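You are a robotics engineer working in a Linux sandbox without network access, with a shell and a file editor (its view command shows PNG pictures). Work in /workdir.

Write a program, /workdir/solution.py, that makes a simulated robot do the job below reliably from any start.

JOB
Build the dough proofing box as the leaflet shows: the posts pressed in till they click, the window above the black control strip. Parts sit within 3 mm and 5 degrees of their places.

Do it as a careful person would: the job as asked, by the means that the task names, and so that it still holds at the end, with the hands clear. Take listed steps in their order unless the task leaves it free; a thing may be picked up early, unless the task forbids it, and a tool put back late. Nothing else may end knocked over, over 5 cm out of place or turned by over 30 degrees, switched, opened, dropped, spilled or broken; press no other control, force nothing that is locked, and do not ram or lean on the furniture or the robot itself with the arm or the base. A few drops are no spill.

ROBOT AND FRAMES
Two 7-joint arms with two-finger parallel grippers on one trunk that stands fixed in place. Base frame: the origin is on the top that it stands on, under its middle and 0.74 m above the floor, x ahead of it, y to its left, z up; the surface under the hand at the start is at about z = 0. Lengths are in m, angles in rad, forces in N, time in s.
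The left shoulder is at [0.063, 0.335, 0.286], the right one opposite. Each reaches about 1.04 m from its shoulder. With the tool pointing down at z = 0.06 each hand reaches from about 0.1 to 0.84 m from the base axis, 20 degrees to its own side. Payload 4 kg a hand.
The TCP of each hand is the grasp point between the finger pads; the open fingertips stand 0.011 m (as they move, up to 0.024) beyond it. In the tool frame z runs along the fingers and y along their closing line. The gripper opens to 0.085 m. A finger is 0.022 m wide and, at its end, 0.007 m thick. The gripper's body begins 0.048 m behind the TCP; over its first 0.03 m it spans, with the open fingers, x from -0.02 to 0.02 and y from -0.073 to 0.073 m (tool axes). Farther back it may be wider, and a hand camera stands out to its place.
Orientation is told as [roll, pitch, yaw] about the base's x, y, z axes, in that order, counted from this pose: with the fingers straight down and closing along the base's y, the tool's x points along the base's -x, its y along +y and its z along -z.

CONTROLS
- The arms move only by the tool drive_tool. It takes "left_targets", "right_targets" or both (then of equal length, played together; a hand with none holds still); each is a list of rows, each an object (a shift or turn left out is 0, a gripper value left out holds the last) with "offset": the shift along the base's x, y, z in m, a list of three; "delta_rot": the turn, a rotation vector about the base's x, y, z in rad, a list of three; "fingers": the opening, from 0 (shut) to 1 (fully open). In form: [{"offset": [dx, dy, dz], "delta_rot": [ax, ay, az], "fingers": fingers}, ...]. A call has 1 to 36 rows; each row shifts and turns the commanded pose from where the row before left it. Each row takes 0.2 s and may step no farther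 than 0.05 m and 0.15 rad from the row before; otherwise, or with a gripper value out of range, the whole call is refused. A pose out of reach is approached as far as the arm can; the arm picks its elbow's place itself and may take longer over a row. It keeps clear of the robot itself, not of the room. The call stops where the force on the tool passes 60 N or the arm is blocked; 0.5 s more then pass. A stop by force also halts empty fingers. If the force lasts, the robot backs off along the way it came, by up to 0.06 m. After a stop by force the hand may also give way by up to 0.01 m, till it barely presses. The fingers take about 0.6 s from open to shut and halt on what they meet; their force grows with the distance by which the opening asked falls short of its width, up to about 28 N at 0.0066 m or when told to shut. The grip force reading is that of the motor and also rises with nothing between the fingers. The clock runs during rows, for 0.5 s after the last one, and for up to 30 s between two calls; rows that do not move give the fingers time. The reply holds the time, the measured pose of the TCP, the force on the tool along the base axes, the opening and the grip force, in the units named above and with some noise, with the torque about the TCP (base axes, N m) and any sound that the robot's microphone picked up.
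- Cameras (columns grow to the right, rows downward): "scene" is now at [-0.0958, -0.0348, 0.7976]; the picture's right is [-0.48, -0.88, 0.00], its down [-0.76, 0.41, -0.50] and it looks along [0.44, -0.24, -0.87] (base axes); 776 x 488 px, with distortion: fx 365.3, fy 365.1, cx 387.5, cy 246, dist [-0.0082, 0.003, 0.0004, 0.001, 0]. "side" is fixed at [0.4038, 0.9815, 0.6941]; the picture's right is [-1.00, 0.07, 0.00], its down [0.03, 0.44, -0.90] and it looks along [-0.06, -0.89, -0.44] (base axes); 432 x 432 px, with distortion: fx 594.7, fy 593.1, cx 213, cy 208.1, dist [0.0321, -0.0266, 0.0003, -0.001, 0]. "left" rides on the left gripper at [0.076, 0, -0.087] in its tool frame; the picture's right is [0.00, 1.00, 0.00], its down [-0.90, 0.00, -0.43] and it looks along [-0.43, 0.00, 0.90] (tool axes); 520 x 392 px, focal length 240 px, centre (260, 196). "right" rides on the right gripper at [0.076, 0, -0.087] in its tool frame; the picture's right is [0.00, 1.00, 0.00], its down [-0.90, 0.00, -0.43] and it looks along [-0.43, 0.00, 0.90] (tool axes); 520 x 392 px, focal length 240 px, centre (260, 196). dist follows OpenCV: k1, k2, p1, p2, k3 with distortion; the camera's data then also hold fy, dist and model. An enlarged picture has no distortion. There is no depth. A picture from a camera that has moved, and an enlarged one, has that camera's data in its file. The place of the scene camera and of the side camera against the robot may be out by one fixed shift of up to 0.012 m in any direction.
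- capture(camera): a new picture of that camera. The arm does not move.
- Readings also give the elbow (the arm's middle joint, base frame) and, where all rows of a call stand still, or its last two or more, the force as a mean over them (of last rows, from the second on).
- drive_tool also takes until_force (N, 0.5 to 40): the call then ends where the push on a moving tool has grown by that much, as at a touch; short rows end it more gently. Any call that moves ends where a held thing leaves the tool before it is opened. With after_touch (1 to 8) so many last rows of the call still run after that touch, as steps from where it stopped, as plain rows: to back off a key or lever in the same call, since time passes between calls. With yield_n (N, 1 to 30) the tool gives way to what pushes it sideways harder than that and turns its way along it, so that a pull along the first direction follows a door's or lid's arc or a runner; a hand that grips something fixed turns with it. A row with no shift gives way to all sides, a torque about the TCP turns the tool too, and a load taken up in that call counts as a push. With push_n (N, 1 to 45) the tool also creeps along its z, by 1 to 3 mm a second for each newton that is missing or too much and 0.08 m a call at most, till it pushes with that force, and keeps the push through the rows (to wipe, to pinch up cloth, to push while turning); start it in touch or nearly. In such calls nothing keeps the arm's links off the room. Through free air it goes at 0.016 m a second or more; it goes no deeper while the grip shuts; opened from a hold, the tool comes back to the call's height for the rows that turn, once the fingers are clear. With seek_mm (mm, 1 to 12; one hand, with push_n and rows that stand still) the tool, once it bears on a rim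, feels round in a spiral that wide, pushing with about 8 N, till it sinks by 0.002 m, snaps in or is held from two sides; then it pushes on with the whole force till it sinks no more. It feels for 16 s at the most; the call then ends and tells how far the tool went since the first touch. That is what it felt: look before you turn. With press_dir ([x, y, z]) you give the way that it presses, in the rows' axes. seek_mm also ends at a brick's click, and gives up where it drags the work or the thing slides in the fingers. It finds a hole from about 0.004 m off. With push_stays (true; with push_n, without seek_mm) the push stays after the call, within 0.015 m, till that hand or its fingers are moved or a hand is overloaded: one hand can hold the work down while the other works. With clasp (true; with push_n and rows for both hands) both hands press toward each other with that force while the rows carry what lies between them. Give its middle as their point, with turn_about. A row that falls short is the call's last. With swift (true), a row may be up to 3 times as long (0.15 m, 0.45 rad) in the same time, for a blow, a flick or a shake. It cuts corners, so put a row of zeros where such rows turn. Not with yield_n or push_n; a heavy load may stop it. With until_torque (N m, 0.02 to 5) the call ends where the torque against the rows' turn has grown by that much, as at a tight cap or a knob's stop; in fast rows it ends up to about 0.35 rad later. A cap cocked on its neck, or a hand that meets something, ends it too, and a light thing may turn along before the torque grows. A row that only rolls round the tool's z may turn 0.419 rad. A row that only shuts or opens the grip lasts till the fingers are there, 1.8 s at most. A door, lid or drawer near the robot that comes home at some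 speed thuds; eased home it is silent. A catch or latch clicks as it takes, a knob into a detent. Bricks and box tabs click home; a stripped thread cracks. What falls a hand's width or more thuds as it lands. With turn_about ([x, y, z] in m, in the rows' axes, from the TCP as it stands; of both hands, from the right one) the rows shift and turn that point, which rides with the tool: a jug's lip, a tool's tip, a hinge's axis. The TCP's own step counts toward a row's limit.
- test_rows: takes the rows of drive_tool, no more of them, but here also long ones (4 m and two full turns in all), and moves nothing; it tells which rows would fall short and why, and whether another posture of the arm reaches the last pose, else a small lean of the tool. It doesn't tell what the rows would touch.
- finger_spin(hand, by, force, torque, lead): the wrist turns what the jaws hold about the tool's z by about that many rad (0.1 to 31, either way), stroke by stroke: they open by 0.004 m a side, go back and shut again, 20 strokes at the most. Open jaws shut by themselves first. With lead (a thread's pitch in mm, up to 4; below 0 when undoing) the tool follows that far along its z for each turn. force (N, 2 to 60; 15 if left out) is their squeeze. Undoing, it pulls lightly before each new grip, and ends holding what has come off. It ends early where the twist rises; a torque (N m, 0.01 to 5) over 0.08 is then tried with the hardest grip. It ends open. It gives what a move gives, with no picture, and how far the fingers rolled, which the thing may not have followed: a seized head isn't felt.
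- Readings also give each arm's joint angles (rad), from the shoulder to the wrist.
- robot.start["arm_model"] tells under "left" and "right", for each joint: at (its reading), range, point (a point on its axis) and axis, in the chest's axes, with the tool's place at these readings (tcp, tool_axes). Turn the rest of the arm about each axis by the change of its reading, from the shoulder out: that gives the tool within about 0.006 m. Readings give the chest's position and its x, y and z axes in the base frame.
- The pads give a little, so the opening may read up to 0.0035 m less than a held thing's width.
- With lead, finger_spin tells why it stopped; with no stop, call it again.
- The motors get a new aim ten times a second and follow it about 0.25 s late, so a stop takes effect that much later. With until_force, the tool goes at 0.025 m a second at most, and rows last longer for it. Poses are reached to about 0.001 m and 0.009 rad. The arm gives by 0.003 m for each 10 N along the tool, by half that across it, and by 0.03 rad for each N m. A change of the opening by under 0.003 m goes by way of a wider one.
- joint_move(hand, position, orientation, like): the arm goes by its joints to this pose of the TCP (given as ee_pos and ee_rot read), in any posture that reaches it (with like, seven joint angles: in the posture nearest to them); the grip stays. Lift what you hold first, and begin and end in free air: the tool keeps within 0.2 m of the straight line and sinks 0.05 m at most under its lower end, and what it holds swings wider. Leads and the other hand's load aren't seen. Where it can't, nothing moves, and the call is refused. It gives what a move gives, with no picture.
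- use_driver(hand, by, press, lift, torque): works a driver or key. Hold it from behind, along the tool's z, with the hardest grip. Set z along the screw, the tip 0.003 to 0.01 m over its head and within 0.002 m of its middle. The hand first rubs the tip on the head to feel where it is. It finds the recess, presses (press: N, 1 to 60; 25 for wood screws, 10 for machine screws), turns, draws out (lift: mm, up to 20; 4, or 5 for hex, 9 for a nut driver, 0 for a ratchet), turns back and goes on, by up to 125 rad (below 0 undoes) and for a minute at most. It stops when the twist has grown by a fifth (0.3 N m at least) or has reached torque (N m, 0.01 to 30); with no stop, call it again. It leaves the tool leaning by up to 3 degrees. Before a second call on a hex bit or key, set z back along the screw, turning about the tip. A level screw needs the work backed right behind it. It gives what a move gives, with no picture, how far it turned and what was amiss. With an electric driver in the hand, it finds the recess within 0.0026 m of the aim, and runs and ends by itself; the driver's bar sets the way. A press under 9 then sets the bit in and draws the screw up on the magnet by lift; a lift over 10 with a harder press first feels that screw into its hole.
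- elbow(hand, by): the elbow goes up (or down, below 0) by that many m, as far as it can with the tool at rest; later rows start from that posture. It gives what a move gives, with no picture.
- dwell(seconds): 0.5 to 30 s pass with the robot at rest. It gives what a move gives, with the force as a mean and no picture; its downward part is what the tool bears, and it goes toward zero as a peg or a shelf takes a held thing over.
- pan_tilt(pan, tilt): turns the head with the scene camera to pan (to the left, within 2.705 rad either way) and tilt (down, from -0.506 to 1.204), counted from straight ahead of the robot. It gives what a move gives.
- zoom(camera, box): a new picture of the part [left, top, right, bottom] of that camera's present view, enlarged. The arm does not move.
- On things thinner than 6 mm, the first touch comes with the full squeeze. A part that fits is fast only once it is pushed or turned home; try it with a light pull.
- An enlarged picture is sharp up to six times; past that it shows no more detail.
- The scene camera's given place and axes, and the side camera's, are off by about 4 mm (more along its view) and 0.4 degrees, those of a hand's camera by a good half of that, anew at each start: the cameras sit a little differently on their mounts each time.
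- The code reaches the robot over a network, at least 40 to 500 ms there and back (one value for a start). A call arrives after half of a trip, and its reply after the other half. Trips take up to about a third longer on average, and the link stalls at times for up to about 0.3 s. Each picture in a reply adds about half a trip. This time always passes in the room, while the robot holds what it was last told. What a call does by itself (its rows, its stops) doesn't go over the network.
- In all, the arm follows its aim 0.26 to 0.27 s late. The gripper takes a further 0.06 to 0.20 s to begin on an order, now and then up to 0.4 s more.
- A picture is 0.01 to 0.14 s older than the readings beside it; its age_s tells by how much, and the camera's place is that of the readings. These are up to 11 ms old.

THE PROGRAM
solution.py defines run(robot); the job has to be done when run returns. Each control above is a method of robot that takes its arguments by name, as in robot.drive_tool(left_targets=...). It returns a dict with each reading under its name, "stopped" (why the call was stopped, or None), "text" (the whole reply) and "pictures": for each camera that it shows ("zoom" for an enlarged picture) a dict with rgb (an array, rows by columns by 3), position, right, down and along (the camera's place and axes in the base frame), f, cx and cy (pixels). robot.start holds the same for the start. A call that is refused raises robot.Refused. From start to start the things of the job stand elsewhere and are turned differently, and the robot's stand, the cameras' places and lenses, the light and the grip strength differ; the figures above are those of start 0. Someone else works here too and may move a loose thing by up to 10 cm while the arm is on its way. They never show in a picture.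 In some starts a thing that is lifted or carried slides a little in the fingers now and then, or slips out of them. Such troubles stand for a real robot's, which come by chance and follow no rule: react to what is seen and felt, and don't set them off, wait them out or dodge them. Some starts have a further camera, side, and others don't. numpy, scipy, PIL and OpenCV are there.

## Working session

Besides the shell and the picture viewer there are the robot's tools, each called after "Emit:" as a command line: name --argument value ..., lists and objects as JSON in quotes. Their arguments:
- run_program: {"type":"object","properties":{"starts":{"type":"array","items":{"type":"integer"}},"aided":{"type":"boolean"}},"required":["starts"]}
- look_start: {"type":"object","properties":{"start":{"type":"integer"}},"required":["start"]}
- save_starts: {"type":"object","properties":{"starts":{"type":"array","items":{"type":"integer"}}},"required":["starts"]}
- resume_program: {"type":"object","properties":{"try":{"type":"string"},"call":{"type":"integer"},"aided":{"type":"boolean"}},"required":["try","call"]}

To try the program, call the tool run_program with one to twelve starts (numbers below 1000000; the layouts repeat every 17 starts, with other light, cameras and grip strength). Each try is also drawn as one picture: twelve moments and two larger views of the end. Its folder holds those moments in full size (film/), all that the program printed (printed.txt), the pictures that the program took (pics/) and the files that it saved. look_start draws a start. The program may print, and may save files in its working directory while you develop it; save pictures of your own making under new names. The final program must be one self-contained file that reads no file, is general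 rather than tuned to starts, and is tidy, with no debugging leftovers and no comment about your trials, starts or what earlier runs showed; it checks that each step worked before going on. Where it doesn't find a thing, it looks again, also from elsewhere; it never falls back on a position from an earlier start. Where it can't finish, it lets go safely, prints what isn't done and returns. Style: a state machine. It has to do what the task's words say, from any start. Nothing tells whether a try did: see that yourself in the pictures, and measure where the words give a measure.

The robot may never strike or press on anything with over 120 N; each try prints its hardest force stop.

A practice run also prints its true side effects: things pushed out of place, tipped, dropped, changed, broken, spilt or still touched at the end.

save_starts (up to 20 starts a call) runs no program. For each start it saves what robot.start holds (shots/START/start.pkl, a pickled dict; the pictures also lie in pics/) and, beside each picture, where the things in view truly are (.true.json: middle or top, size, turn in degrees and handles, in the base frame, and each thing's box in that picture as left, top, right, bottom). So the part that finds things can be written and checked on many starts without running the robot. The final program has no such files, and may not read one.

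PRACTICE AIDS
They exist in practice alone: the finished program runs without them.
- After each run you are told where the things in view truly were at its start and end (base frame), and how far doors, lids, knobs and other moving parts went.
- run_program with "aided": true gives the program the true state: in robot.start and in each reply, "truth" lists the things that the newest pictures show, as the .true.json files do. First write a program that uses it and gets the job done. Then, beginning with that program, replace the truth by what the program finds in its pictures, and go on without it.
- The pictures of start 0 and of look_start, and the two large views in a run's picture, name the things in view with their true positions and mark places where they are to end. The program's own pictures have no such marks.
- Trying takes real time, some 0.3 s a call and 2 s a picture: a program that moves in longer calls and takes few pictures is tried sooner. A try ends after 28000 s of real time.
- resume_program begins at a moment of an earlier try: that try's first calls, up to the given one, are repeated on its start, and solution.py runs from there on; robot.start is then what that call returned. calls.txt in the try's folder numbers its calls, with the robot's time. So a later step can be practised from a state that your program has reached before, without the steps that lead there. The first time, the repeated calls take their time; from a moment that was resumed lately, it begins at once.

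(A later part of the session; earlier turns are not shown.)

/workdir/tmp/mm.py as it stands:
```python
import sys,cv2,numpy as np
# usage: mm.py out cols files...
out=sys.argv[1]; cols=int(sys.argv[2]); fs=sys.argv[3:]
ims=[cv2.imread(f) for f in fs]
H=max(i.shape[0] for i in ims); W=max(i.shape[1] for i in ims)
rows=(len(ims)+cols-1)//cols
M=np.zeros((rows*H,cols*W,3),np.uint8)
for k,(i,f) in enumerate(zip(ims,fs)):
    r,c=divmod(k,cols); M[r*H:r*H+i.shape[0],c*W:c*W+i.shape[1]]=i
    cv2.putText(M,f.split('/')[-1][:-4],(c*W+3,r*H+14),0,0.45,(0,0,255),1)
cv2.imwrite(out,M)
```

```bash
cd /workdir; D=$(ls -d runs/* | tail -1); ls $D $D/pics; cat $D/printed.txt
```

```text
runs/004_start1:
base0.pkl
base1.pkl
base2.pkl
calls.txt
film
film.png
lid0.pkl
lid1.pkl
pan0.pkl
pan1.pkl
pan2.pkl
panel0.pkl
panel1.pkl
panel2.pkl
pics
post0.pkl
post1.pkl
post2.pkl
printed.txt
rack0.pkl
rack1.pkl
solution.py

runs/004_start1/pics:
000_left.json
000_left.png
000_right.json
000_right.png
000_scene.json
000_scene.png
000_side.json
000_side.png
003_zoom.json
003_zoom.png
006_zoom.json
006_zoom.png
008_zoom.json
008_zoom.png
012_zoom.json
012_zoom.png
014_zoom.json
014_zoom.png
016_zoom.json
016_zoom.png
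018_zoom.json
018_zoom.png
021_zoom.json
021_zoom.png
024_zoom.json
024_zoom.png
026_zoom.json
026_zoom.png
030_zoom.json
030_zoom.png
032_zoom.json
032_zoom.png
035_zoom.json
035_zoom.png
037_zoom.json
037_zoom.png
039_zoom.json
039_zoom.png
042_zoom.json
042_zoom.png
left go [0.4  0.33 0.33] err [ 0.  -0.6  2.7] [-2. -3. -0.] F [-0.2, 0.5, -0.1] op 0.0855 0.0 q [-0.834, 0.155, -0.956, 1.677, 0.129, 1.372, 3.0] t 1.4  []
right go [ 0.314 -0.047  0.18 ] err [ 1.4 -0.7 -0.9] [-1.3 -3.3  2. ] F [-0.3, -0.4, 0.7] op 0.0854 0.1 q [0.183, 0.485, -0.911, 1.895, 0.463, 0.986, 2.442] t 3.8  []
right go [ 0.314 -0.047  0.18 ] err [-0.2  1.2  0.9] [-3.6  0.6 -2. ] F [-0.5, 0.7, -0.1] op 0.0854 0.1 q [0.093, 1.304, -1.953, 1.885, 1.183, 1.838, 3.06] t 6.8  []
right go [ 0.314 -0.047  0.18 ] err [-2.9  1.9  1.1] [   0.     3.7 -897. ] F [-0.6, -0.3, -0.3] op 0.0854 0.2 q [0.18, 1.452, -2.126, 1.892, 1.251, 2.044, 3.06] t 8.7  [('right hand out of reach, approached as far as the arm can', 'row 2 (row 2: joint 6, 7 at its end (1 is at the shoulder); short by 0.001 m and 0.122 rad)')]
right go [ 0.3  -0.2   0.25] err [-1.9 -0.9  0.1] [-5.5 -6.6  1. ] F [0.2, 0.7, 0.0] op 0.0854 0.1 q [-0.358, 1.138, -2.203, 2.056, 0.871, 1.861, 2.697] t 10.4  []
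right go [ 0.27  -0.321  0.18 ] err [ 5.4 15.7  9.1] [ 2.6  1.2 50. ] F [-0.1, 0.2, 0.4] op 0.0854 0.0 q [-0.653, 1.306, -2.309, 2.32, 0.845, 1.871, 2.508] t 12.8 stopped in row 4 (right hand): the arm was blocked (forearm on something outside); the commanded pose is now the measured one [('the right forearm leant on something, up to 76 N', ''), ('hardest press of base, trunk or arm so far', '46 N'), ('stops so far', 1), ('stopped in row 4 (right hand)', 'the arm was blocked (forearm on something outside); the commanded pose is now the measured one')]
right go [ 0.27  -0.321  0.18 ] err [0.5 8.7 3.9] [ 3.70e+00 -5.00e-01 -7.77e+02] F [0.2, 0.3, -0.1] op 0.0854 0.1 q [-0.513, 1.44, -2.468, 2.349, 0.775, 2.049, 3.061] t 14.9  [('right hand out of reach, approached as far as the arm can', 'row 7 (row 7: joint 6, 7 at its end (1 is at the shoulder); short by 0.003 m and 0.14 rad)'), ('hardest press of base, trunk or arm so far', '46 N'), ('stops so far', 1)]
right go [ 0.313 -0.541  0.11 ] err [-42.6 227.7  72.9] [   1.9   -2.3 -479. ] F [0.5, 0.0, -0.2] op 0.0854 0.1 q [-0.515, 1.442, -2.468, 2.351, 0.775, 2.049, 3.061] t 15.8  [('right hand out of reach, approached as far as the arm can', 'row 1 (row 1: joint 6, 7 at its end (1 is at the shoulder); short by 0.034 m and 0.07 rad)'), ('hardest press of base, trunk or arm so far', '46 N'), ('stops so far', 1)]
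right go [ 0.313 -0.541  0.11 ] err [-42.1 218.4  70. ] [  2.3  -3.9 686. ] F [-0.7, 0.2, -0.6] op 0.0854 0.1 q [-0.548, 1.456, -2.475, 2.358, 0.775, 2.059, 3.054] t 16.7  [('right hand out of reach, approached as far as the arm can', 'row 1 (row 1: joint 6, 7 at its end (1 is at the shoulder); short by 0.024 m and 0.07 rad)'), ('hardest press of base, trunk or arm so far', '46 N'), ('stops so far', 1)]
right go [ 0.313 -0.541  0.11 ] err [-39.6 218.3  63.1] [   3.5    4.6 1845. ] F [0.0, 0.4, 0.2] op 0.0854 0.0 q [-0.607, 1.433, -2.396, 2.36, 0.827, 1.998, 3.004] t 18.7 stopped in row 3 (right hand): the arm was blocked (forearm on something outside); the commanded pose is now the measured one [('the right forearm leant on something, up to 159 N', ''), ('hardest press of base, trunk or arm so far', '156 N'), ('stops so far', 2), ('stopped in row 3 (right hand)', 'the arm was blocked (forearm on something outside); the commanded pose is now the measured one')]
right go [ 0.45 -0.45  0.25] err [-159.2  135.7  -70.4] [  11.5    8.  1700. ] F [-0.8, -0.4, 0.1] op 0.0854 0.1 q [-0.613, 1.421, -2.346, 2.297, 0.88, 1.997, 2.937] t 20.8 stopped in row 3 (right hand): the arm was blocked (forearm on something outside); the commanded pose is now the measured one [('the right forearm leant on something, up to 63 N', ''), ('hardest press of base, trunk or arm so far', '156 N'), ('stops so far', 3), ('stopped in row 3 (right hand)', 'the arm was blocked (forearm on something outside); the commanded pose is now the measured one')]
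right go [ 0.553 -0.348  0.15 ] err [-241.2   38.5   24.3] [  29.4   12.  2126.9] F [-0.3, 0.4, -0.3] op 0.0854 0.0 q [-0.661, 1.393, -2.229, 2.241, 0.962, 1.932, 2.906] t 21.9 stopped in row 3 (right hand): the arm was blocked (forearm on something outside); the commanded pose is now the measured one [('the right forearm leant on something, up to 60 N', ''), ('hardest press of base, trunk or arm so far', '156 N'), ('stops so far', 4), ('stopped in row 3 (right hand)', 'the arm was blocked (forearm on something outside); the commanded pose is now the measured one')]
right go [ 0.553 -0.348  0.15 ] err [-224.    44.9   19.2] [ 27.2  32.  880. ] F [-0.6, -0.4, 0.7] op 0.0854 0.1 q [-0.665, 1.395, -2.164, 2.194, 1.014, 1.908, 2.934] t 23.0 stopped in row 2 (right hand): the arm was blocked (forearm on something outside); the commanded pose is now the measured one [('the right forearm leant on something, up to 71 N', ''), ('hardest press of base, trunk or arm so far', '156 N'), ('stops so far', 5), ('stopped in row 2 (right hand)', 'the arm was blocked (forearm on something outside); the commanded pose is now the measured one')]
right go [ 0.4  -0.45  0.3 ] err [ -70.   149.7 -128. ] [  46.2   20.4 1450. ] F [0.1, 0.5, 0.4] op 0.0854 0.0 q [-0.635, 1.429, -2.208, 2.185, 1.011, 1.957, 2.868] t 24.9 stopped in row 2 (right hand): the arm was blocked (forearm on something outside); the commanded pose is now the measured one [('the right forearm leant on something, up to 50 N', ''), ('hardest press of base, trunk or arm so far', '156 N'), ('stops so far', 6), ('stopped in row 2 (right hand)', 'the arm was blocked (forearm on something outside); the commanded pose is now the measured one')]
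left go [0.442 0.267 0.21 ] err [ 0.1 -1.4  1.2] [0. 2. 0.] F [-0.3, 0.3, 0.4] op 0.0855 0.0 q [-0.468, 0.429, -0.873, 1.819, 0.374, 1.068, 2.597] t 26.4  [('hardest press of base, trunk or arm so far', '156 N'), ('stops so far', 6)]
left go [0.442 0.267 0.21 ] err [ 0.5  0.8 -0.7] [ 0.3 -2.8  2. ] F [-0.1, -0.6, 0.1] op 0.0855 0.0 q [-0.323, 0.367, -0.641, 1.829, 0.255, 1.026, 1.822] t 28.5  [('hardest press of base, trunk or arm so far', '156 N'), ('stops so far', 6)]
left go [0.442 0.267 0.21 ] err [-0.7  1.1  0.3] [ 1.3  3.4 -2. ] F [0.6, -0.1, -0.3] op 0.0855 0.1 q [-0.173, 0.33, -0.431, 1.831, 0.159, 1.019, 1.021] t 30.6  [('hardest press of base, trunk or arm so far', '156 N'), ('stops so far', 6)]
left go [0.267 0.246 0.24 ] err [-1.7 -1.6 -1.2] [-2.1 -3.4  1. ] F [-1.2, -0.4, 0.7] op 0.0855 0.0 q [-0.094, -0.126, -0.421, 2.199, -0.059, 1.054, 0.25] t 32.5  [('hardest press of base, trunk or arm so far', '156 N'), ('stops so far', 6)]
left go [0.267 0.246 0.24 ] err [0.6 0.6 0.7] [-0. -4. -8.] F [1.0, -0.5, 0.0] op 0.0855 0.1 q [0.03, -0.12, -0.305, 2.194, -0.04, 1.059, 1.265] t 34.9  [('hardest press of base, trunk or arm so far', '156 N'), ('stops so far', 6)]
left go [0.267 0.246 0.24 ] err [ 0.5  0.  -1.1] [ 3.6 -0.3  1. ] F [0.7, -0.1, 0.4] op 0.0855 0.0 q [0.154, -0.113, -0.202, 2.197, -0.023, 1.056, 2.295] t 37.1  [('hardest press of base, trunk or arm so far', '156 N'), ('stops so far', 6)]
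48.20456671714783
```

```bash
cd /workdir; P=runs/004_start1/pics; python3 tmp/mm.py tmp/a.png 3 $P/003_zoom.png $P/006_zoom.png $P/012_zoom.png $P/030_zoom.png $P/032_zoom.png $P/035_zoom.png $P/037_zoom.png $P/039_zoom.png $P/042_zoom.png; cat $P/003_zoom.json; python3 -c "
import cv2; print(cv2.imread('$P/003_zoom.png').shape, cv2.imread('$P/030_zoom.png').shape)"; cat $P/030_zoom.json
```

```text
{"position": [0.2522, -0.0908, 0.2667], "right": [-0.5665, 0.8241, -0.0023], "down": [0.7428, 0.5119, 0.4314], "along": [0.3567, 0.2428, -0.9021], "f": 389.3, "cx": 257.6, "cy": 255.9, "age_s": 0.093}(392, 520, 3) (392, 520, 3)
{"position": [0.3673, 0.265, 0.297], "right": [-0.0004, 1.0, 0.0011], "down": [0.9031, -0.0001, 0.4294], "along": [0.4294, 0.0011, -0.9031], "f": 1420.2, "cx": 254.1, "cy": 231.5, "age_s": 0.076}
```

View /workdir/tmp/a.png

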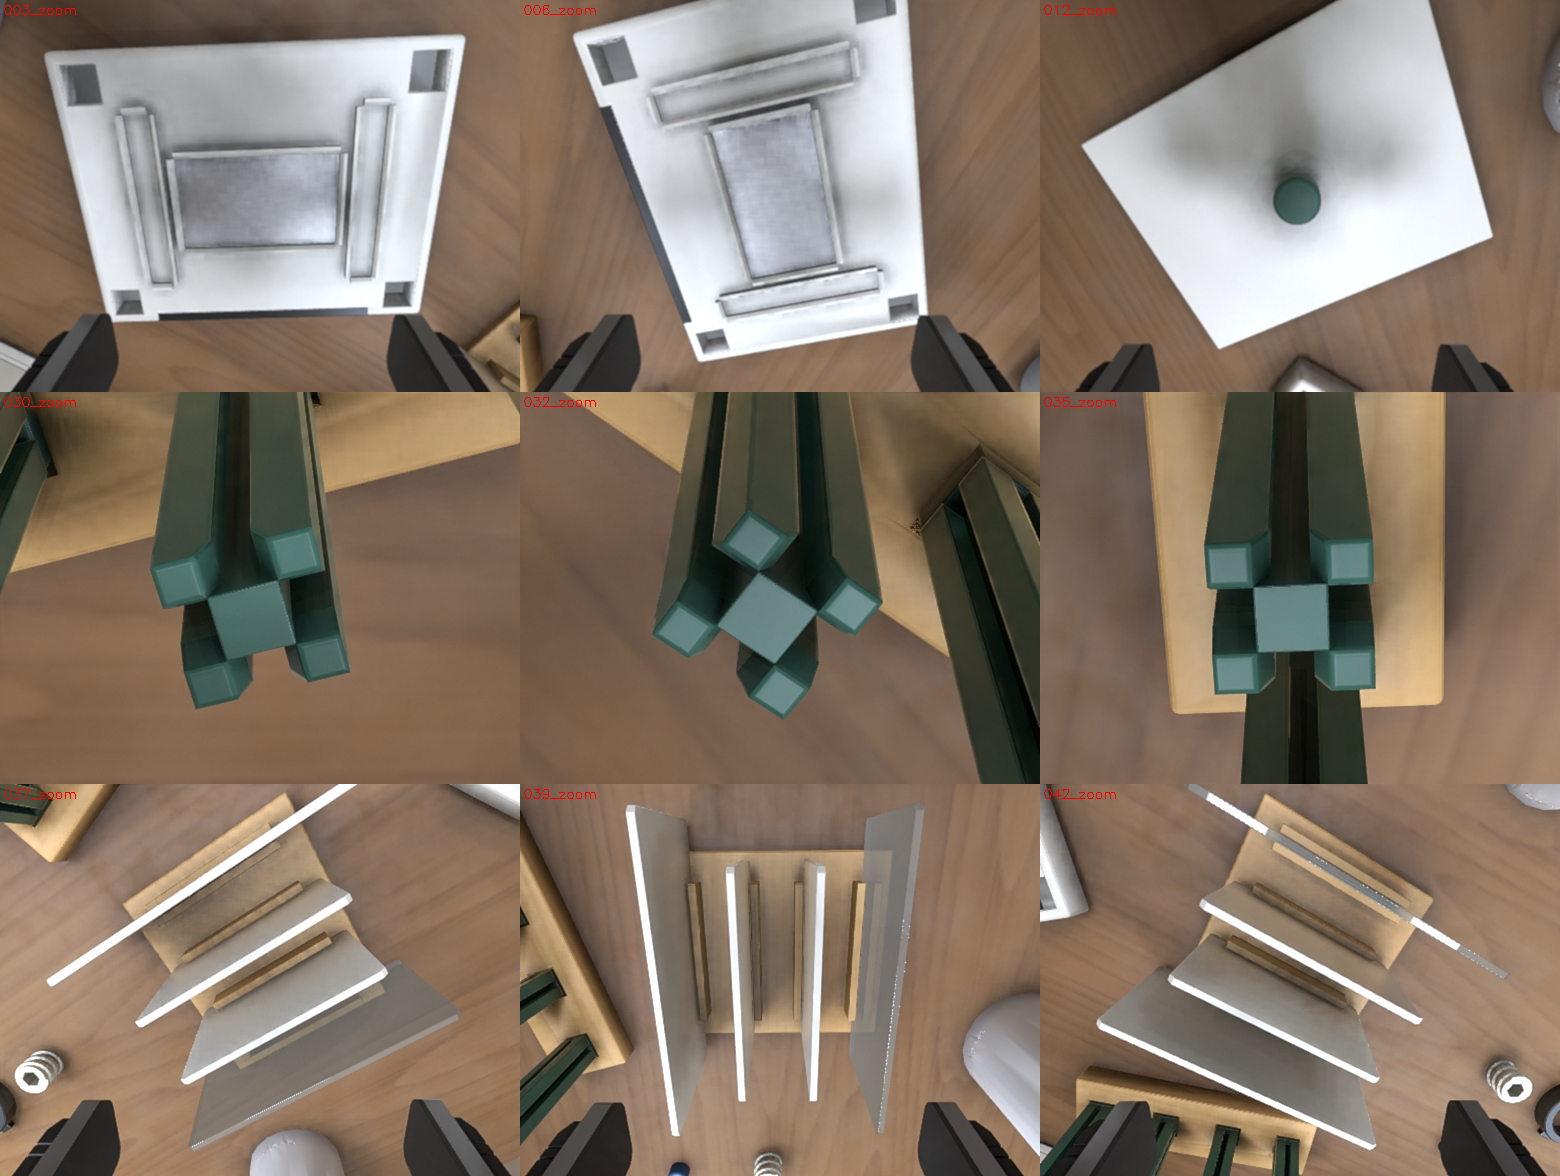

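```bash
cd /workdir; cat > tmp/kin.py <<'E'
import pickle,numpy as np
from scipy.spatial.transform import Rotation as Rot
np.set_printoptions(precision=4,suppress=True,linewidth=150)
for s in (0,1,12):
  d=pickle.load(open(f'shots/{s}/start.pkl','rb'))
  for h in ('left','right'):
    m=d['arm_model'][h]
    P=np.array(m['point']);A=np.array(m['axis']);tcp=np.array(m['tcp']);R=np.array(m['tool_axes']).T
    for i in range(7):
        Q=Rot.from_rotvec(A[i]*(-m['at'][i])).as_matrix()
        P[i+1:]=(P[i+1:]-P[i])@Q.T+P[i];A[i+1:]=A[i+1:]@Q.T;tcp=Q@(tcp-P[i])+P[i];R=Q@R
    if s==0: print(h);print(np.hstack([P,A]));
    print(tcp,R.ravel(), np.array(m['tcp'])+d['chest position']-d[h+'_ee_pos'])
E
python3 tmp/kin.py; cat runs/004_start1/calls.txt | head -5
```

```text
left
[[ 0.06    0.33   -0.1283  0.      0.     -1.    ]
 [ 0.06    0.3353  0.      0.0001  1.      0.    ]
 [ 0.06    0.3417  0.2104 -0.      0.      1.    ]
 [ 0.0599  0.3354  0.4207 -0.      1.     -0.    ]
 [ 0.0599  0.329   0.6292 -0.0001  0.0001  1.    ]
 [ 0.0599  0.3288  0.7351 -0.      1.     -0.0001]
 [ 0.0599  0.3287  0.9025 -0.0001  0.      1.    ]]
[0.0599 0.3287 1.0446] [-1.      0.0001 -0.0001 -0.0001 -1.      0.     -0.0001  0.      1.    ] [ 0.0001 -0.0002  0.0001]
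right
[[ 0.06   -0.33   -0.1283  0.      0.      1.    ]
 [ 0.06   -0.3354  0.     -0.      1.      0.    ]
 [ 0.0601 -0.3418  0.2104 -0.0001 -0.     -1.    ]
 [ 0.06   -0.3354  0.4208 -0.0001  1.     -0.0001]
 [ 0.06   -0.329   0.6292 -0.0002 -0.     -1.0001]
 [ 0.06   -0.3289  0.7351 -0.0001  1.     -0.    ]
 [ 0.06   -0.3287  0.9026 -0.0003 -0.0001 -1.    ]]
[ 0.06   -0.3286  1.0446] [-1.      0.0002  0.0003 -0.0002 -1.      0.0001  0.0003  0.0001  1.    ] [-0.0001 -0.0001  0.0001]
[0.0599 0.3287 1.0446] [-1.     -0.0002 -0.0002  0.0002 -1.     -0.     -0.0002 -0.      1.    ] [-0.0002 -0.0004 -0.0001]
[ 0.06   -0.3286  1.0446] [-1.      0.0002 -0.     -0.0002 -1.      0.     -0.      0.      1.    ] [-0.0003 -0.0003  0.    ]
[0.06   0.3286 1.0446] [-1.      0.      0.0001 -0.     -1.     -0.      0.0001 -0.      1.    ] [-0.0001 -0.0002 -0.0001]
[ 0.0598 -0.3287  1.0447] [-1.     -0.0002 -0.0001  0.0002 -1.      0.     -0.0001  0.      1.    ] [-0.0002 -0.0001  0.0001]
1 1.4 s drive_tool
2 3.8 s drive_tool
3 3.9 s zoom
4 6.8 s drive_tool
5 6.8 s zoom
```

```bash
cd /workdir; cat > tmp/common.py <<'E'
import numpy as np, pickle, time
from scipy.spatial.transform import Rotation as Rot
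np.set_printoptions(precision=4,suppress=True,linewidth=150)
R0=np.diag([-1.,1,-1])
def rpy(r): return Rot.from_euler('xyz',r).as_matrix()@R0
def Rz(a): c,s=np.cos(a),np.sin(a); return np.array([[c,-s,0],[s,c,0],[0,0,1]])
def Ry(a): c,s=np.cos(a),np.sin(a); return np.array([[c,0,s],[0,1,0],[-s,0,c]])
def wrap(a,p=2*np.pi): return (a+p/2)%p-p/2
# heading: direction in which the camera stands out; lean>0: camera side goes up
def toolR(head,lean=0): return Rz(head+np.pi)@Ry(lean)@R0
SH={'left':np.array([0.06,0.33,0.286]),'right':np.array([0.06,-0.33,0.286])}
L1,L2,L3=0.4208,0.3143,0.3095
def ik(h,p,R):
    w=p-L3*R[:,2]-SH[h]; r=np.hypot(w[0],w[1]); d=np.hypot(r,w[2]); az=np.arctan2(w[1],w[0])
    c=(d*d-L1*L1-L2*L2)/(2*L1*L2)
    q4=np.arccos(np.clip(c,-1,1)); q2=np.arctan2(r,w[2])-np.arctan2(L2*np.sin(q4),L1+L2*np.cos(q4))
    M=(Rz(az)@Ry(q2+q4)).T@R@Rz(np.pi)
    return np.array([az,q2,0,q4,np.arctan2(M[1,2],M[0,2]),np.arccos(np.clip(M[2,2],-1,1)),np.arctan2(M[2,1],-M[2,0])])
def headlean(R):
    y=R[:,1]; head=np.arctan2(y[1],y[0])+np.pi/2
    x=np.array([np.cos(head),np.sin(head),0]); return wrap(head),np.arctan2(R[2,0],R[:,0]@x)
class Bot:
    def __init__(s,robot):
        s.r=robot; s.last=robot.start; s.n=0
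        s.cmd={h:s.pose(h) for h in SH}
    def pose(s,h): return np.array(s.last[h+'_ee_pos']), rpy(s.last[h+'_ee_rot'])
    def extra(s,r): return [(k,v) for k,v in r.items() if k not in s.r.start and 'allow' not in k and 'so far' not in k]
    def poses(s,h,L,fingers=None,tail=0,**kw):
        for k in range(0,len(L),34):
            rows=[];p0,Ra=s.cmd[h]
            for p,R in L[k:k+34]:
                rows.append({'offset':(p-p0).tolist(),'delta_rot':Rot.from_matrix(R@Ra.T).as_rotvec().tolist()}); p0,Ra=p,R
            if k+34>=len(L): rows+=[{'offset':[0,0,0]} for i in range(tail)]
            if fingers is not None: rows[0]['fingers']=fingers
            r=s.r.drive_tool(**{h+'_targets':rows},**kw); s.last=r; s.cmd[h]=(p0,Ra)
            p1,R1=s.pose(h)
            print(h[0],p0,'e',np.round(1e3*(p1-p0),1),np.round(1e3*Rot.from_matrix(R1@Ra.T).as_rotvec()),'F',r[h+'_wrist_force'],'op',r[h+'_opening'],r[h+'_grasp_force'],'q',np.round(r[h+'_joint angles'],2),'t',r['clock'],r['stopped'] or '', s.extra(r) or '')
            if r['stopped'] or any('out of reach' in k for k in r):
                s.cmd[h]=s.pose(h); break
        return r
    def line(s,h,p,R=None,step=0.04,**kw):
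        p0,Ra=s.cmd[h]; p=np.array(p,float)
        if R is None: R=Ra
        d=p-p0; w=Rot.from_matrix(R@Ra.T).as_rotvec()
        n=int(max(np.linalg.norm(d)/step,np.linalg.norm(w)/0.14))+1
        return s.poses(h,[(p0+d*i/n,Rot.from_rotvec(w*i/n).as_matrix()@Ra) for i in range(1,n+1)],**kw)
    def by(s,h,d,**kw): return s.line(h,s.cmd[h][0]+d,**kw)
    def coords(s,h,p,R,now=False):
        hd,ln=headlean(R); v=p-SH[h]; az=np.arctan2(v[1],v[0]); rel=wrap(hd-az)
        if now:
            q7=s.last[h+'_joint angles'][6]*(1 if h=='left' else -1)
            rel=-q7+wrap(rel+q7)
        return np.array([az,np.hypot(v[0],v[1]),p[2],rel,ln])
    def go(s,h,p,R,**kw):
        p=np.array(p,float)
        a=s.coords(h,*s.cmd[h],now=True); b=s.coords(h,p,R)
        def at(u):
            c=a+(b-a)*u
            return np.array([SH[h][0]+c[1]*np.cos(c[0]),SH[h][1]+c[1]*np.sin(c[0]),c[2]]),toolR(c[0]+c[3],c[4])
        d=np.abs(b-a); n=int(max(np.sqrt((d[0]*max(a[1],b[1]))**2+d[1]**2+d[2]**2)/0.045,np.hypot(abs(b[0]+b[3]-a[0]-a[3]),d[4])/0.135,d[0]/0.13))+1
        L=[at(i/n) for i in range(1,n+1)]; L[-1]=(p,R)
        return s.poses(h,L,**kw)
    def grip(s,h,f):
        r=s.r.drive_tool(**{h+'_targets':[{'fingers':f}]}); s.last=r
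        print(h[0],'grip',f,r[h+'_opening'],r[h+'_grasp_force'],r[h+'_wrist_force'],r[h+'_ee_pos'],r['clock'],r['stopped'],s.extra(r) or ''); return r
    def zoom(s,h,c,half,tag=None):
        u,v=c; W,H=(520,392) if h!='scene' else (776,488)
        hv=half*H/W
        u=min(max(u,half),W-half); v=min(max(v,hv),H-hv)
        r=s.r.zoom(camera=h,box=[int(u-half),int(v-hv),int(u+half),int(v+hv)])
        if tag: pickle.dump((r['pictures']['zoom'],r.get('truth'),s.last[h+'_ee_pos'] if h!='scene' else None,s.last[h+'_ee_rot'] if h!='scene' else None),open(tag+'.pkl','wb'))
        return r
    def cam(s,h):
        if h=='scene':
            c=s.r.start['pictures']['scene']; return c['position'],np.array([c['right'],c['down'],c['along']]),c['f'],c['cx'],c['cy']
        p,R=s.pose(h)
        A=np.array([[0,1,0],[-0.9026,0,-0.4304],[-0.4304,0,0.9026]])
        return p+R@np.array([0.0757,0,-0.087]), A@R.T,240.3,260,196
    def look(s,h,P,rad,tag=None):
        c,A,f,cx,cy=s.cam(h); q=A@(np.array(P)-c)
        return s.zoom(h,(cx+f*q[0]/q[2],cy+f*q[1]/q[2]),min(255,max(44 if h!='scene' else 65,f*rad/q[2])),tag)
E
cat tmp/common.py > solution.py; cat >> solution.py <<'E'
def run(robot):
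    b=Bot(robot); t0=time.time()
    T={}
    for x in robot.start['truth']: T.setdefault(x['name'],[]).append(x)
    for h in SH:
        p,R=b.pose(h); v=p-SH[h]
        b.go(h,[p[0],p[1],0.34],toolR(np.arctan2(v[1],v[0])+(-1.2 if h=='left' else 1.2)*np.sign(b.last[h+'_joint angles'][6])))
    b.go('left',[0.40,0.45,0.34],toolR(0))
    def views(h,name,P,z,rad,yaws,lean=0):
        for i,a in enumerate(yaws):
            v=np.array(P)-SH[h]
            b.go(h,[P[0],P[1],z],toolR(a+np.arctan2(v[1],v[0]),lean))
            b.look(h,P,rad,f'{name}{i}')
    B=np.array(T['proofer base'][0]['centre'])
    views('right','base',B,0.18,0.17,[1.5,0,-1.5])
    for d in ([0,0,0],[0,0,0],[0.0005,0,0],[0.0005,0,0],[-0.0005,0,0],[-0.0005,0,0],[0,0.001,0],[0,-0.001,0],[0,0,-0.01],[0,0,-0.01],[0,0,0.02]): b.by('right',np.array(d))
    a=np.radians(T['proofer base'][0]['yaw'])
    views('right','sock',B+Rz(a)@[0.075,0.045,0.015],0.10,0.055,[1.5,0,-1.5])
    b.by('right',[0,0,0.1])
    views('right','lid',T['proofer lid'][0]['centre'],0.20,0.17,[1.4,-1.4])
    b.look('right',np.array(T['proofer lid'][0]['centre'])+[0,0,0.01],0.03,'knob')
    views('right','pan',T['water pan'][0]['centre'],0.11,0.07,[-1.4,0,1.4])
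    b.by('right',[0,0,0.05])
    views('right','rack',T['slatted rack'][0]['centre'],0.15,0.12,[1.0,0,-1.4])
    for f in (1,0.66,0.33,0):
        b.grip('right',f); r=robot.capture(camera='right'); pickle.dump((r['pictures']['right'],None,b.last['right_ee_pos'],b.last['right_ee_rot'],b.last['right_opening']),open(f'fing{f}.pkl','wb'))
    print(r.keys())
    b.look('scene',T['proofer lid'][0]['centre'],0.17,'slid')
    b.look('scene',T['water pan'][0]['centre'],0.1,'span')
    print(time.time()-t0)
E
python3 - <<'E'
exec(open('/workdir/tmp/common.py').read())
print(ik('left',np.array([0.267,0.246,0.24]),rpy([0,0,1.57])), headlean(rpy([0,0,1.57])), headlean(toolR(0.3,0.2)), toolR(0,0.2))
E
```

```text
[-0.3855 -0.1202  0.      2.204   0.      1.0578  1.1861] (np.float64(-1.5715926535897928), np.float64(0.0)) (np.float64(0.2999999999999998), np.float64(0.2)) [[ 0.9801 -0.      0.1987]
 [-0.     -1.     -0.    ]
 [ 0.1987  0.     -0.9801]]
```

Emit:
run_program --starts '[5]' --aided true

```text
start 5: the program ran to its end; ended at 72 s after 55 calls; force stops 0; side effects: none; picture: runs/005_start5/film.png
truly, at the start (base frame, m): proofer base middle [0.358, -0.016, 0.02], turned -118.0 degrees; water pan middle [0.37, -0.513, 0.008], turned -78.0 degrees; slatted rack middle [0.617, -0.327, 0.015], turned -155.0 degrees; proofer lid middle [0.335, -0.316, 0.019], turned 16.0 degrees; clear window panel middle [0.287, 0.286, 0.065], turned -90.0 degrees; short side panel middle [0.329, 0.285, 0.065], turned -90.0 degrees; short side panel middle [0.371, 0.285, 0.065], turned -90.0 degrees; long back panel middle [0.413, 0.285, 0.065], turned -90.0 degrees; corner post middle [0.491, 0.389, 0.076], turned -94.0 degrees; corner post middle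 [0.487, 0.335, 0.076], turned -94.0 degrees; corner post middle [0.483, 0.28, 0.076], turned -94.0 degrees; corner post middle [0.479, 0.225, 0.076], turned -94.0 degrees; spindle middle [0.479, 0.545, 0.085], turned -90.0 degrees; leaflet middle [0.642, -0.012, 0.133], turned -90.0 degrees; post stand middle [0.485, 0.307, 0.013], turned -94.0 degrees; crank knob middle [0.469, 0.45, 0.021], turned 90.0 degrees
truly, at the end (base frame, m): proofer base middle [0.358, -0.016, 0.02], turned -118.0 degrees; water pan middle [0.37, -0.513, 0.008], turned -78.0 degrees; slatted rack middle [0.617, -0.327, 0.015], turned -155.0 degrees; proofer lid middle [0.335, -0.316, 0.019], turned 16.0 degrees; clear window panel middle [0.287, 0.286, 0.065], turned -90.0 degrees; short side panel middle [0.329, 0.285, 0.065], turned -90.0 degrees; short side panel middle [0.371, 0.285, 0.065], turned -90.0 degrees; long back panel middle [0.413, 0.285, 0.065], turned -90.0 degrees; corner post middle [0.491, 0.389, 0.076], turned -94.0 degrees; corner post middle [0.487, 0.335, 0.076], turned -94.0 degrees; corner post middle [0.483, 0.28, 0.076], turned -94.0 degrees; corner post middle [0.479, 0.225, 0.076], turned -94.0 degrees; spindle middle [0.479, 0.545, 0.085], turned -90.0 degrees; leaflet middle [0.642, -0.012, 0.133], turned -90.0 degrees; crank knob middle [0.469, 0.45, 0.021], turned 90.0 degrees; spindle cap middle [0.369, 0.47, 0.009], turned 90.0 degrees
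  0.67  1.2 ] t 30.7  
r [ 0.3625 -0.1033  0.1   ] e [-0.3 -0.2 -0.5] [ 1. -0.  7.] F [0.8, -0.9, -0.9] op 0.0853 0.0 q [ 0.67  0.47  0.04  2.04 -0.04  0.64  0.04] t 33.9  
r [ 0.3625 -0.1033  0.1   ] e [-0.7 -0.2  0.2] [ 4. -2.  5.] F [0.0, -0.5, 0.1] op 0.0853 0.0 q [ 0.97  0.49  0.45  2.05 -0.33  0.67 -1.16] t 37.0  
r [ 0.3625 -0.1033  0.2   ] e [1.7 0.  0.2] [ 3. -4.  7.] F [0.0, 0.5, 0.1] op 0.0853 0.2 q [ 1.05  0.3   0.52  1.91 -0.19  0.97 -1.28] t 38.4  
r [ 0.335 -0.316  0.2  ] e [-0.1 -0.3 -0.2] [ 2. -2.  3.] F [-0.2, -0.3, 0.8] op 0.0853 0.1 q [ 0.35  0.06  0.32  2.18 -0.03  0.9   1.44] t 42.6  
r [ 0.335 -0.316  0.2  ] e [-0.6 -0.3 -0.6] [0. 0. 2.] F [-0.5, 0.5, -0.4] op 0.0853 0.0 q [ 0.45  0.06  0.43  2.19 -0.04  0.9  -1.34] t 47.6  
r [ 0.37  -0.513  0.11 ] e [-1.2  1.1 -1.1] [-0.  4.  5.] F [-0.7, 0.9, 0.1] op 0.0853 0.1 q [-0.04  0.47  0.66  2.1  -0.44  0.71 -0.94] t 50.5  
r [ 0.37  -0.513  0.11 ] e [ 0.3 -0.2 -1.2] [1. 2. 5.] F [-0.2, -0.4, -0.1] op 0.0853 0.1 q [-0.34  0.42  0.26  2.08 -0.18  0.65  0.19] t 54.2  
r [ 0.37  -0.513  0.11 ] e [ 0.   0.2 -0.3] [-3. -0.  8.] F [-0.2, 0.0, 0.3] op 0.0853 0.0 q [-0.63  0.42 -0.13  2.08  0.09  0.64  1.32] t 57.1  
r [ 0.37  -0.513  0.16 ] e [0.7 0.5 0.3] [-4. -2.  4.] F [-0.4, -0.5, 0.0] op 0.0853 0.1 q [-0.65  0.32 -0.14  2.01  0.06  0.81  1.34] t 58.2  
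r [ 0.617 -0.327  0.15 ] e [-1.9  0.9  0. ] [-1.  6.  2.] F [-0.5, 0.8, -0.3] op 0.0853 0.2 q [-0.09  0.73 -0.18  1.32  0.13  1.11  0.91] t 60.6  
r [ 0.617 -0.327  0.15 ] e [-0.3 -0.1 -1.5] [ 3. -3.  1.] F [0.7, 0.6, 0.8] op 0.0853 0.0 q [ 0.04  0.72  0.07  1.33 -0.06  1.09  0.05] t 63.1  
r [ 0.617 -0.327  0.15 ] e [-0.8 -0.5 -1.5] [ 1. -3.  4.] F [-0.5, 0.8, 0.3] op 0.0853 0.1 q [ 0.24  0.74  0.44  1.35 -0.33  1.12 -1.15] t 66.2  
r grip 1 0.0853 0.0 [-0.1, 0.4, 0.1] [0.6163, -0.3276, 0.149] 67.1 None [('left_mean force', [-0.02, 0.24, -0.08]), ('right_mean force', [0.02, -0.35, 0.18])]
r grip 0.66 0.056 0.1 [-0.6, -0.4, -0.2] [0.6162, -0.3276, 0.1491] 68.7 None [('left_mean force', [-0.03, -0.2, 0.07]), ('right_mean force', [0.27, -0.08, -0.06])]
r grip 0.33 0.0279 0.0 [0.4, -1.3, 0.2] [0.6162, -0.3276, 0.1491] 69.8 None [('left_mean force', [0.12, -0.18, -0.14]), ('right_mean force', [0.09, -0.12, 0.14])]
r grip 0 0.0 30.4 [-0.8, 0.9, -0.1] [0.6162, -0.3276, 0.1491] 71.2 None [('left_mean force', [-0.02, -0.05, 0.17]), ('right_mean force', [0.01, 0.03, -0.46])]
dict_keys(['stopped', 'text', 'taken', 'truth', 'pictures'])
90.1020781993866
```

```bash
cd /workdir; D=$(ls -d runs/* | tail -1); ls $D/pics/*.png | tr '\n' ' ' | sed "s#$D/pics/##g"; cat $D/printed.txt | cut -c1-230
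```

```text
000_left.png 000_right.png 000_scene.png 000_side.png 006_zoom.png 009_zoom.png 011_zoom.png 027_zoom.png 029_zoom.png 032_zoom.png 036_zoom.png 038_zoom.png 040_zoom.png 042_zoom.png 045_zoom.png 047_zoom.png 051_zoom.png 053_zoom.png 056_zoom.png 058_right.png 060_right.png 062_right.png 064_right.png 066_zoom.png 067_zoom.png l [0.5128 0.3611 0.34  ] e [-0.2 -0.6  0.2] [-1. -3. -7.] F [0.0, 0.9, -0.3] op 0.0852 0.0 q [ 0.38  0.38  0.68  1.35 -0.24  1.49 -0.98] t 3.4  
r [ 0.4466 -0.1093  0.34  ] e [-0.4 -1.1  0.8] [ 1. -4. -6.] F [1.2, 0.7, 1.0] op 0.0853 0.0 q [ 0.34  0.33 -0.26  1.36  0.09  1.46  1.12] t 6.2  
l [0.4  0.45 0.34] e [ 0.9 -0.5  0.1] [-5. -5. -4.] F [0.8, -0.8, -0.5] op 0.0852 0.0 q [ 0.11  0.12  0.52  1.64 -0.07  1.4   0.43] t 8.9  
r [ 0.358 -0.016  0.18 ] e [-3.4 -2.4  0.2] [ 1.  1. -1.] F [-0.6, 0.1, -1.1] op 0.0853 0.0 q [ 0.51  0.46 -0.42  1.75  0.22  0.98  1.3 ] t 10.4  
r [ 0.358 -0.016  0.18 ] e [ 0.3 -0.4 -0.7] [ 1. -1. -3.] F [0.7, -0.4, 0.2] op 0.0853 0.1 q [ 0.78  0.43 -0.03  1.75  0.02  0.96 -0.01] t 13.6  
r [ 0.358 -0.016  0.18 ] e [ 0.  -0.7 -0.3] [ 4. -3. -2.] F [-0.3, -0.4, -0.7] op 0.0853 0.1 q [ 1.03  0.43  0.31  1.76 -0.16  0.97 -1.35] t 16.7  
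r [ 0.358 -0.016  0.18 ] e [ 0.2 -0.8 -0.2] [ 4. -3.  1.] F [0.0, -0.3, -0.5] op 0.0853 0.0 q [ 1.03  0.43  0.31  1.76 -0.16  0.97 -1.34] t 17.6  [('left_mean force', [0.2, 0.2, -0.34]), ('right_mean force', [-0.31, -0.04, -0.36])
r [ 0.358 -0.016  0.18 ] e [ 0.  -0.5 -0.2] [ 4. -3.  1.] F [0.7, -0.8, 0.1] op 0.0853 0.1 q [ 1.03  0.43  0.31  1.76 -0.16  0.97 -1.34] t 18.4  [('left_mean force', [-0.21, -0.24, 0.15]), ('right_mean force', [0.06, -0.28, 0.12])
r [ 0.3585 -0.016   0.18  ] e [-0.5 -0.6 -0.2] [ 4. -3.  1.] F [0.4, 0.2, 0.3] op 0.0853 0.0 q [ 1.03  0.43  0.31  1.76 -0.16  0.97 -1.34] t 19.3  
r [ 0.359 -0.016  0.18 ] e [ 0.3 -0.7 -0.1] [ 4. -3.  1.] F [0.8, -0.3, 0.0] op 0.0853 0.2 q [ 1.03  0.43  0.31  1.76 -0.16  0.97 -1.34] t 20.1  
r [ 0.3585 -0.016   0.18  ] e [-0.5  0.6 -0.2] [ 4. -3.  1.] F [-0.1, -0.2, 0.1] op 0.0853 0.1 q [ 1.03  0.43  0.31  1.76 -0.16  0.97 -1.34] t 20.9  
r [ 0.358 -0.016  0.18 ] e [-1.   0.5 -0.4] [ 4. -3.  1.] F [0.6, -0.3, 0.5] op 0.0853 0.0 q [ 1.03  0.43  0.31  1.76 -0.16  0.97 -1.35] t 21.7  
r [ 0.358 -0.015  0.18 ] e [-0.9 -0.6 -0.4] [ 4. -3.  1.] F [0.4, 0.2, -0.3] op 0.0853 0.0 q [ 1.03  0.43  0.31  1.76 -0.16  0.97 -1.35] t 22.5  
r [ 0.358 -0.016  0.18 ] e [ 0.4  0.1 -0.3] [ 4. -3.  1.] F [-1.3, -0.1, 0.0] op 0.0853 0.0 q [ 1.03  0.43  0.31  1.76 -0.16  0.97 -1.34] t 23.3  
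r [ 0.358 -0.016  0.17 ] e [-0.5 -0.1 -0.1] [ 2. -2.  1.] F [-0.5, -0.8, -0.2] op 0.0853 0.1 q [ 1.03  0.44  0.31  1.78 -0.16  0.94 -1.34] t 24.1  
r [ 0.358 -0.016  0.16 ] e [-0.1 -1.1 -0.4] [ 4. -3.  1.] F [-0.6, -0.8, -0.2] op 0.0853 0.0 q [ 1.02  0.46  0.3   1.8  -0.17  0.91 -1.33] t 24.9  
r [ 0.358 -0.016  0.18 ] e [-0.7 -0.6  0.6] [ 4. -0. -1.] F [-1.4, -0.9, -0.3] op 0.0853 0.1 q [ 1.03  0.43  0.31  1.76 -0.16  0.97 -1.35] t 25.7  
r [ 0.3625 -0.1033  0.1   ] e [-0.7 -0.7 -0.3] [-3.  1.  4.] F [0.1, 0.4, 0.4] op 0.0853 0.1 q [ 0.35  0.51 -0.4   2.02  0.31  0.67  1.2 ] t 30.7  
r [ 0.3625 -0.1033  0.1   ] e [-0.3 -0.2 -0.5] [ 1. -0.  7.] F [0.8, -0.9, -0.9] op 0.0853 0.0 q [ 0.67  0.47  0.04  2.04 -0.04  0.64  0.04] t 33.9  
r [ 0.3625 -0.1033  0.1   ] e [-0.7 -0.2  0.2] [ 4. -2.  5.] F [0.0, -0.5, 0.1] op 0.0853 0.0 q [ 0.97  0.49  0.45  2.05 -0.33  0.67 -1.16] t 37.0  
r [ 0.3625 -0.1033  0.2   ] e [1.7 0.  0.2] [ 3. -4.  7.] F [0.0, 0.5, 0.1] op 0.0853 0.2 q [ 1.05  0.3   0.52  1.91 -0.19  0.97 -1.28] t 38.4  
r [ 0.335 -0.316  0.2  ] e [-0.1 -0.3 -0.2] [ 2. -2.  3.] F [-0.2, -0.3, 0.8] op 0.0853 0.1 q [ 0.35  0.06  0.32  2.18 -0.03  0.9   1.44] t 42.6  
r [ 0.335 -0.316  0.2  ] e [-0.6 -0.3 -0.6] [0. 0. 2.] F [-0.5, 0.5, -0.4] op 0.0853 0.0 q [ 0.45  0.06  0.43  2.19 -0.04  0.9  -1.34] t 47.6  
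r [ 0.37  -0.513  0.11 ] e [-1.2  1.1 -1.1] [-0.  4.  5.] F [-0.7, 0.9, 0.1] op 0.0853 0.1 q [-0.04  0.47  0.66  2.1  -0.44  0.71 -0.94] t 50.5  
r [ 0.37  -0.513  0.11 ] e [ 0.3 -0.2 -1.2] [1. 2. 5.] F [-0.2, -0.4, -0.1] op 0.0853 0.1 q [-0.34  0.42  0.26  2.08 -0.18  0.65  0.19] t 54.2  
r [ 0.37  -0.513  0.11 ] e [ 0.   0.2 -0.3] [-3. -0.  8.] F [-0.2, 0.0, 0.3] op 0.0853 0.0 q [-0.63  0.42 -0.13  2.08  0.09  0.64  1.32] t 57.1  
r [ 0.37  -0.513  0.16 ] e [0.7 0.5 0.3] [-4. -2.  4.] F [-0.4, -0.5, 0.0] op 0.0853 0.1 q [-0.65  0.32 -0.14  2.01  0.06  0.81  1.34] t 58.2  
r [ 0.617 -0.327  0.15 ] e [-1.9  0.9  0. ] [-1.  6.  2.] F [-0.5, 0.8, -0.3] op 0.0853 0.2 q [-0.09  0.73 -0.18  1.32  0.13  1.11  0.91] t 60.6  
r [ 0.617 -0.327  0.15 ] e [-0.3 -0.1 -1.5] [ 3. -3.  1.] F [0.7, 0.6, 0.8] op 0.0853 0.0 q [ 0.04  0.72  0.07  1.33 -0.06  1.09  0.05] t 63.1  
r [ 0.617 -0.327  0.15 ] e [-0.8 -0.5 -1.5] [ 1. -3.  4.] F [-0.5, 0.8, 0.3] op 0.0853 0.1 q [ 0.24  0.74  0.44  1.35 -0.33  1.12 -1.15] t 66.2  
r grip 1 0.0853 0.0 [-0.1, 0.4, 0.1] [0.6163, -0.3276, 0.149] 67.1 None [('left_mean force', [-0.02, 0.24, -0.08]), ('right_mean force', [0.02, -0.35, 0.18])]
r grip 0.66 0.056 0.1 [-0.6, -0.4, -0.2] [0.6162, -0.3276, 0.1491] 68.7 None [('left_mean force', [-0.03, -0.2, 0.07]), ('right_mean force', [0.27, -0.08, -0.06])]
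r grip 0.33 0.0279 0.0 [0.4, -1.3, 0.2] [0.6162, -0.3276, 0.1491] 69.8 None [('left_mean force', [0.12, -0.18, -0.14]), ('right_mean force', [0.09, -0.12, 0.14])]
r grip 0 0.0 30.4 [-0.8, 0.9, -0.1] [0.6162, -0.3276, 0.1491] 71.2 None [('left_mean force', [-0.02, -0.05, 0.17]), ('right_mean force', [0.01, 0.03, -0.46])]
dict_keys(['stopped', 'text', 'taken', 'truth', 'pictures'])
90.1020781993866
```

```bash
cd /workdir; P=runs/005_start5/pics; python3 tmp/mm.py tmp/a.png 3 $P/027_zoom.png $P/029_zoom.png $P/032_zoom.png $P/042_zoom.png $P/045_zoom.png $P/047_zoom.png $P/051_zoom.png $P/053_zoom.png $P/056_zoom.png;  python3 tmp/mm.py tmp/b.png 3 $P/036_zoom.png $P/040_zoom.png $P/009_zoom.png $P/060_right.png $P/062_right.png $P/064_right.png
```

```text
(no output)
```

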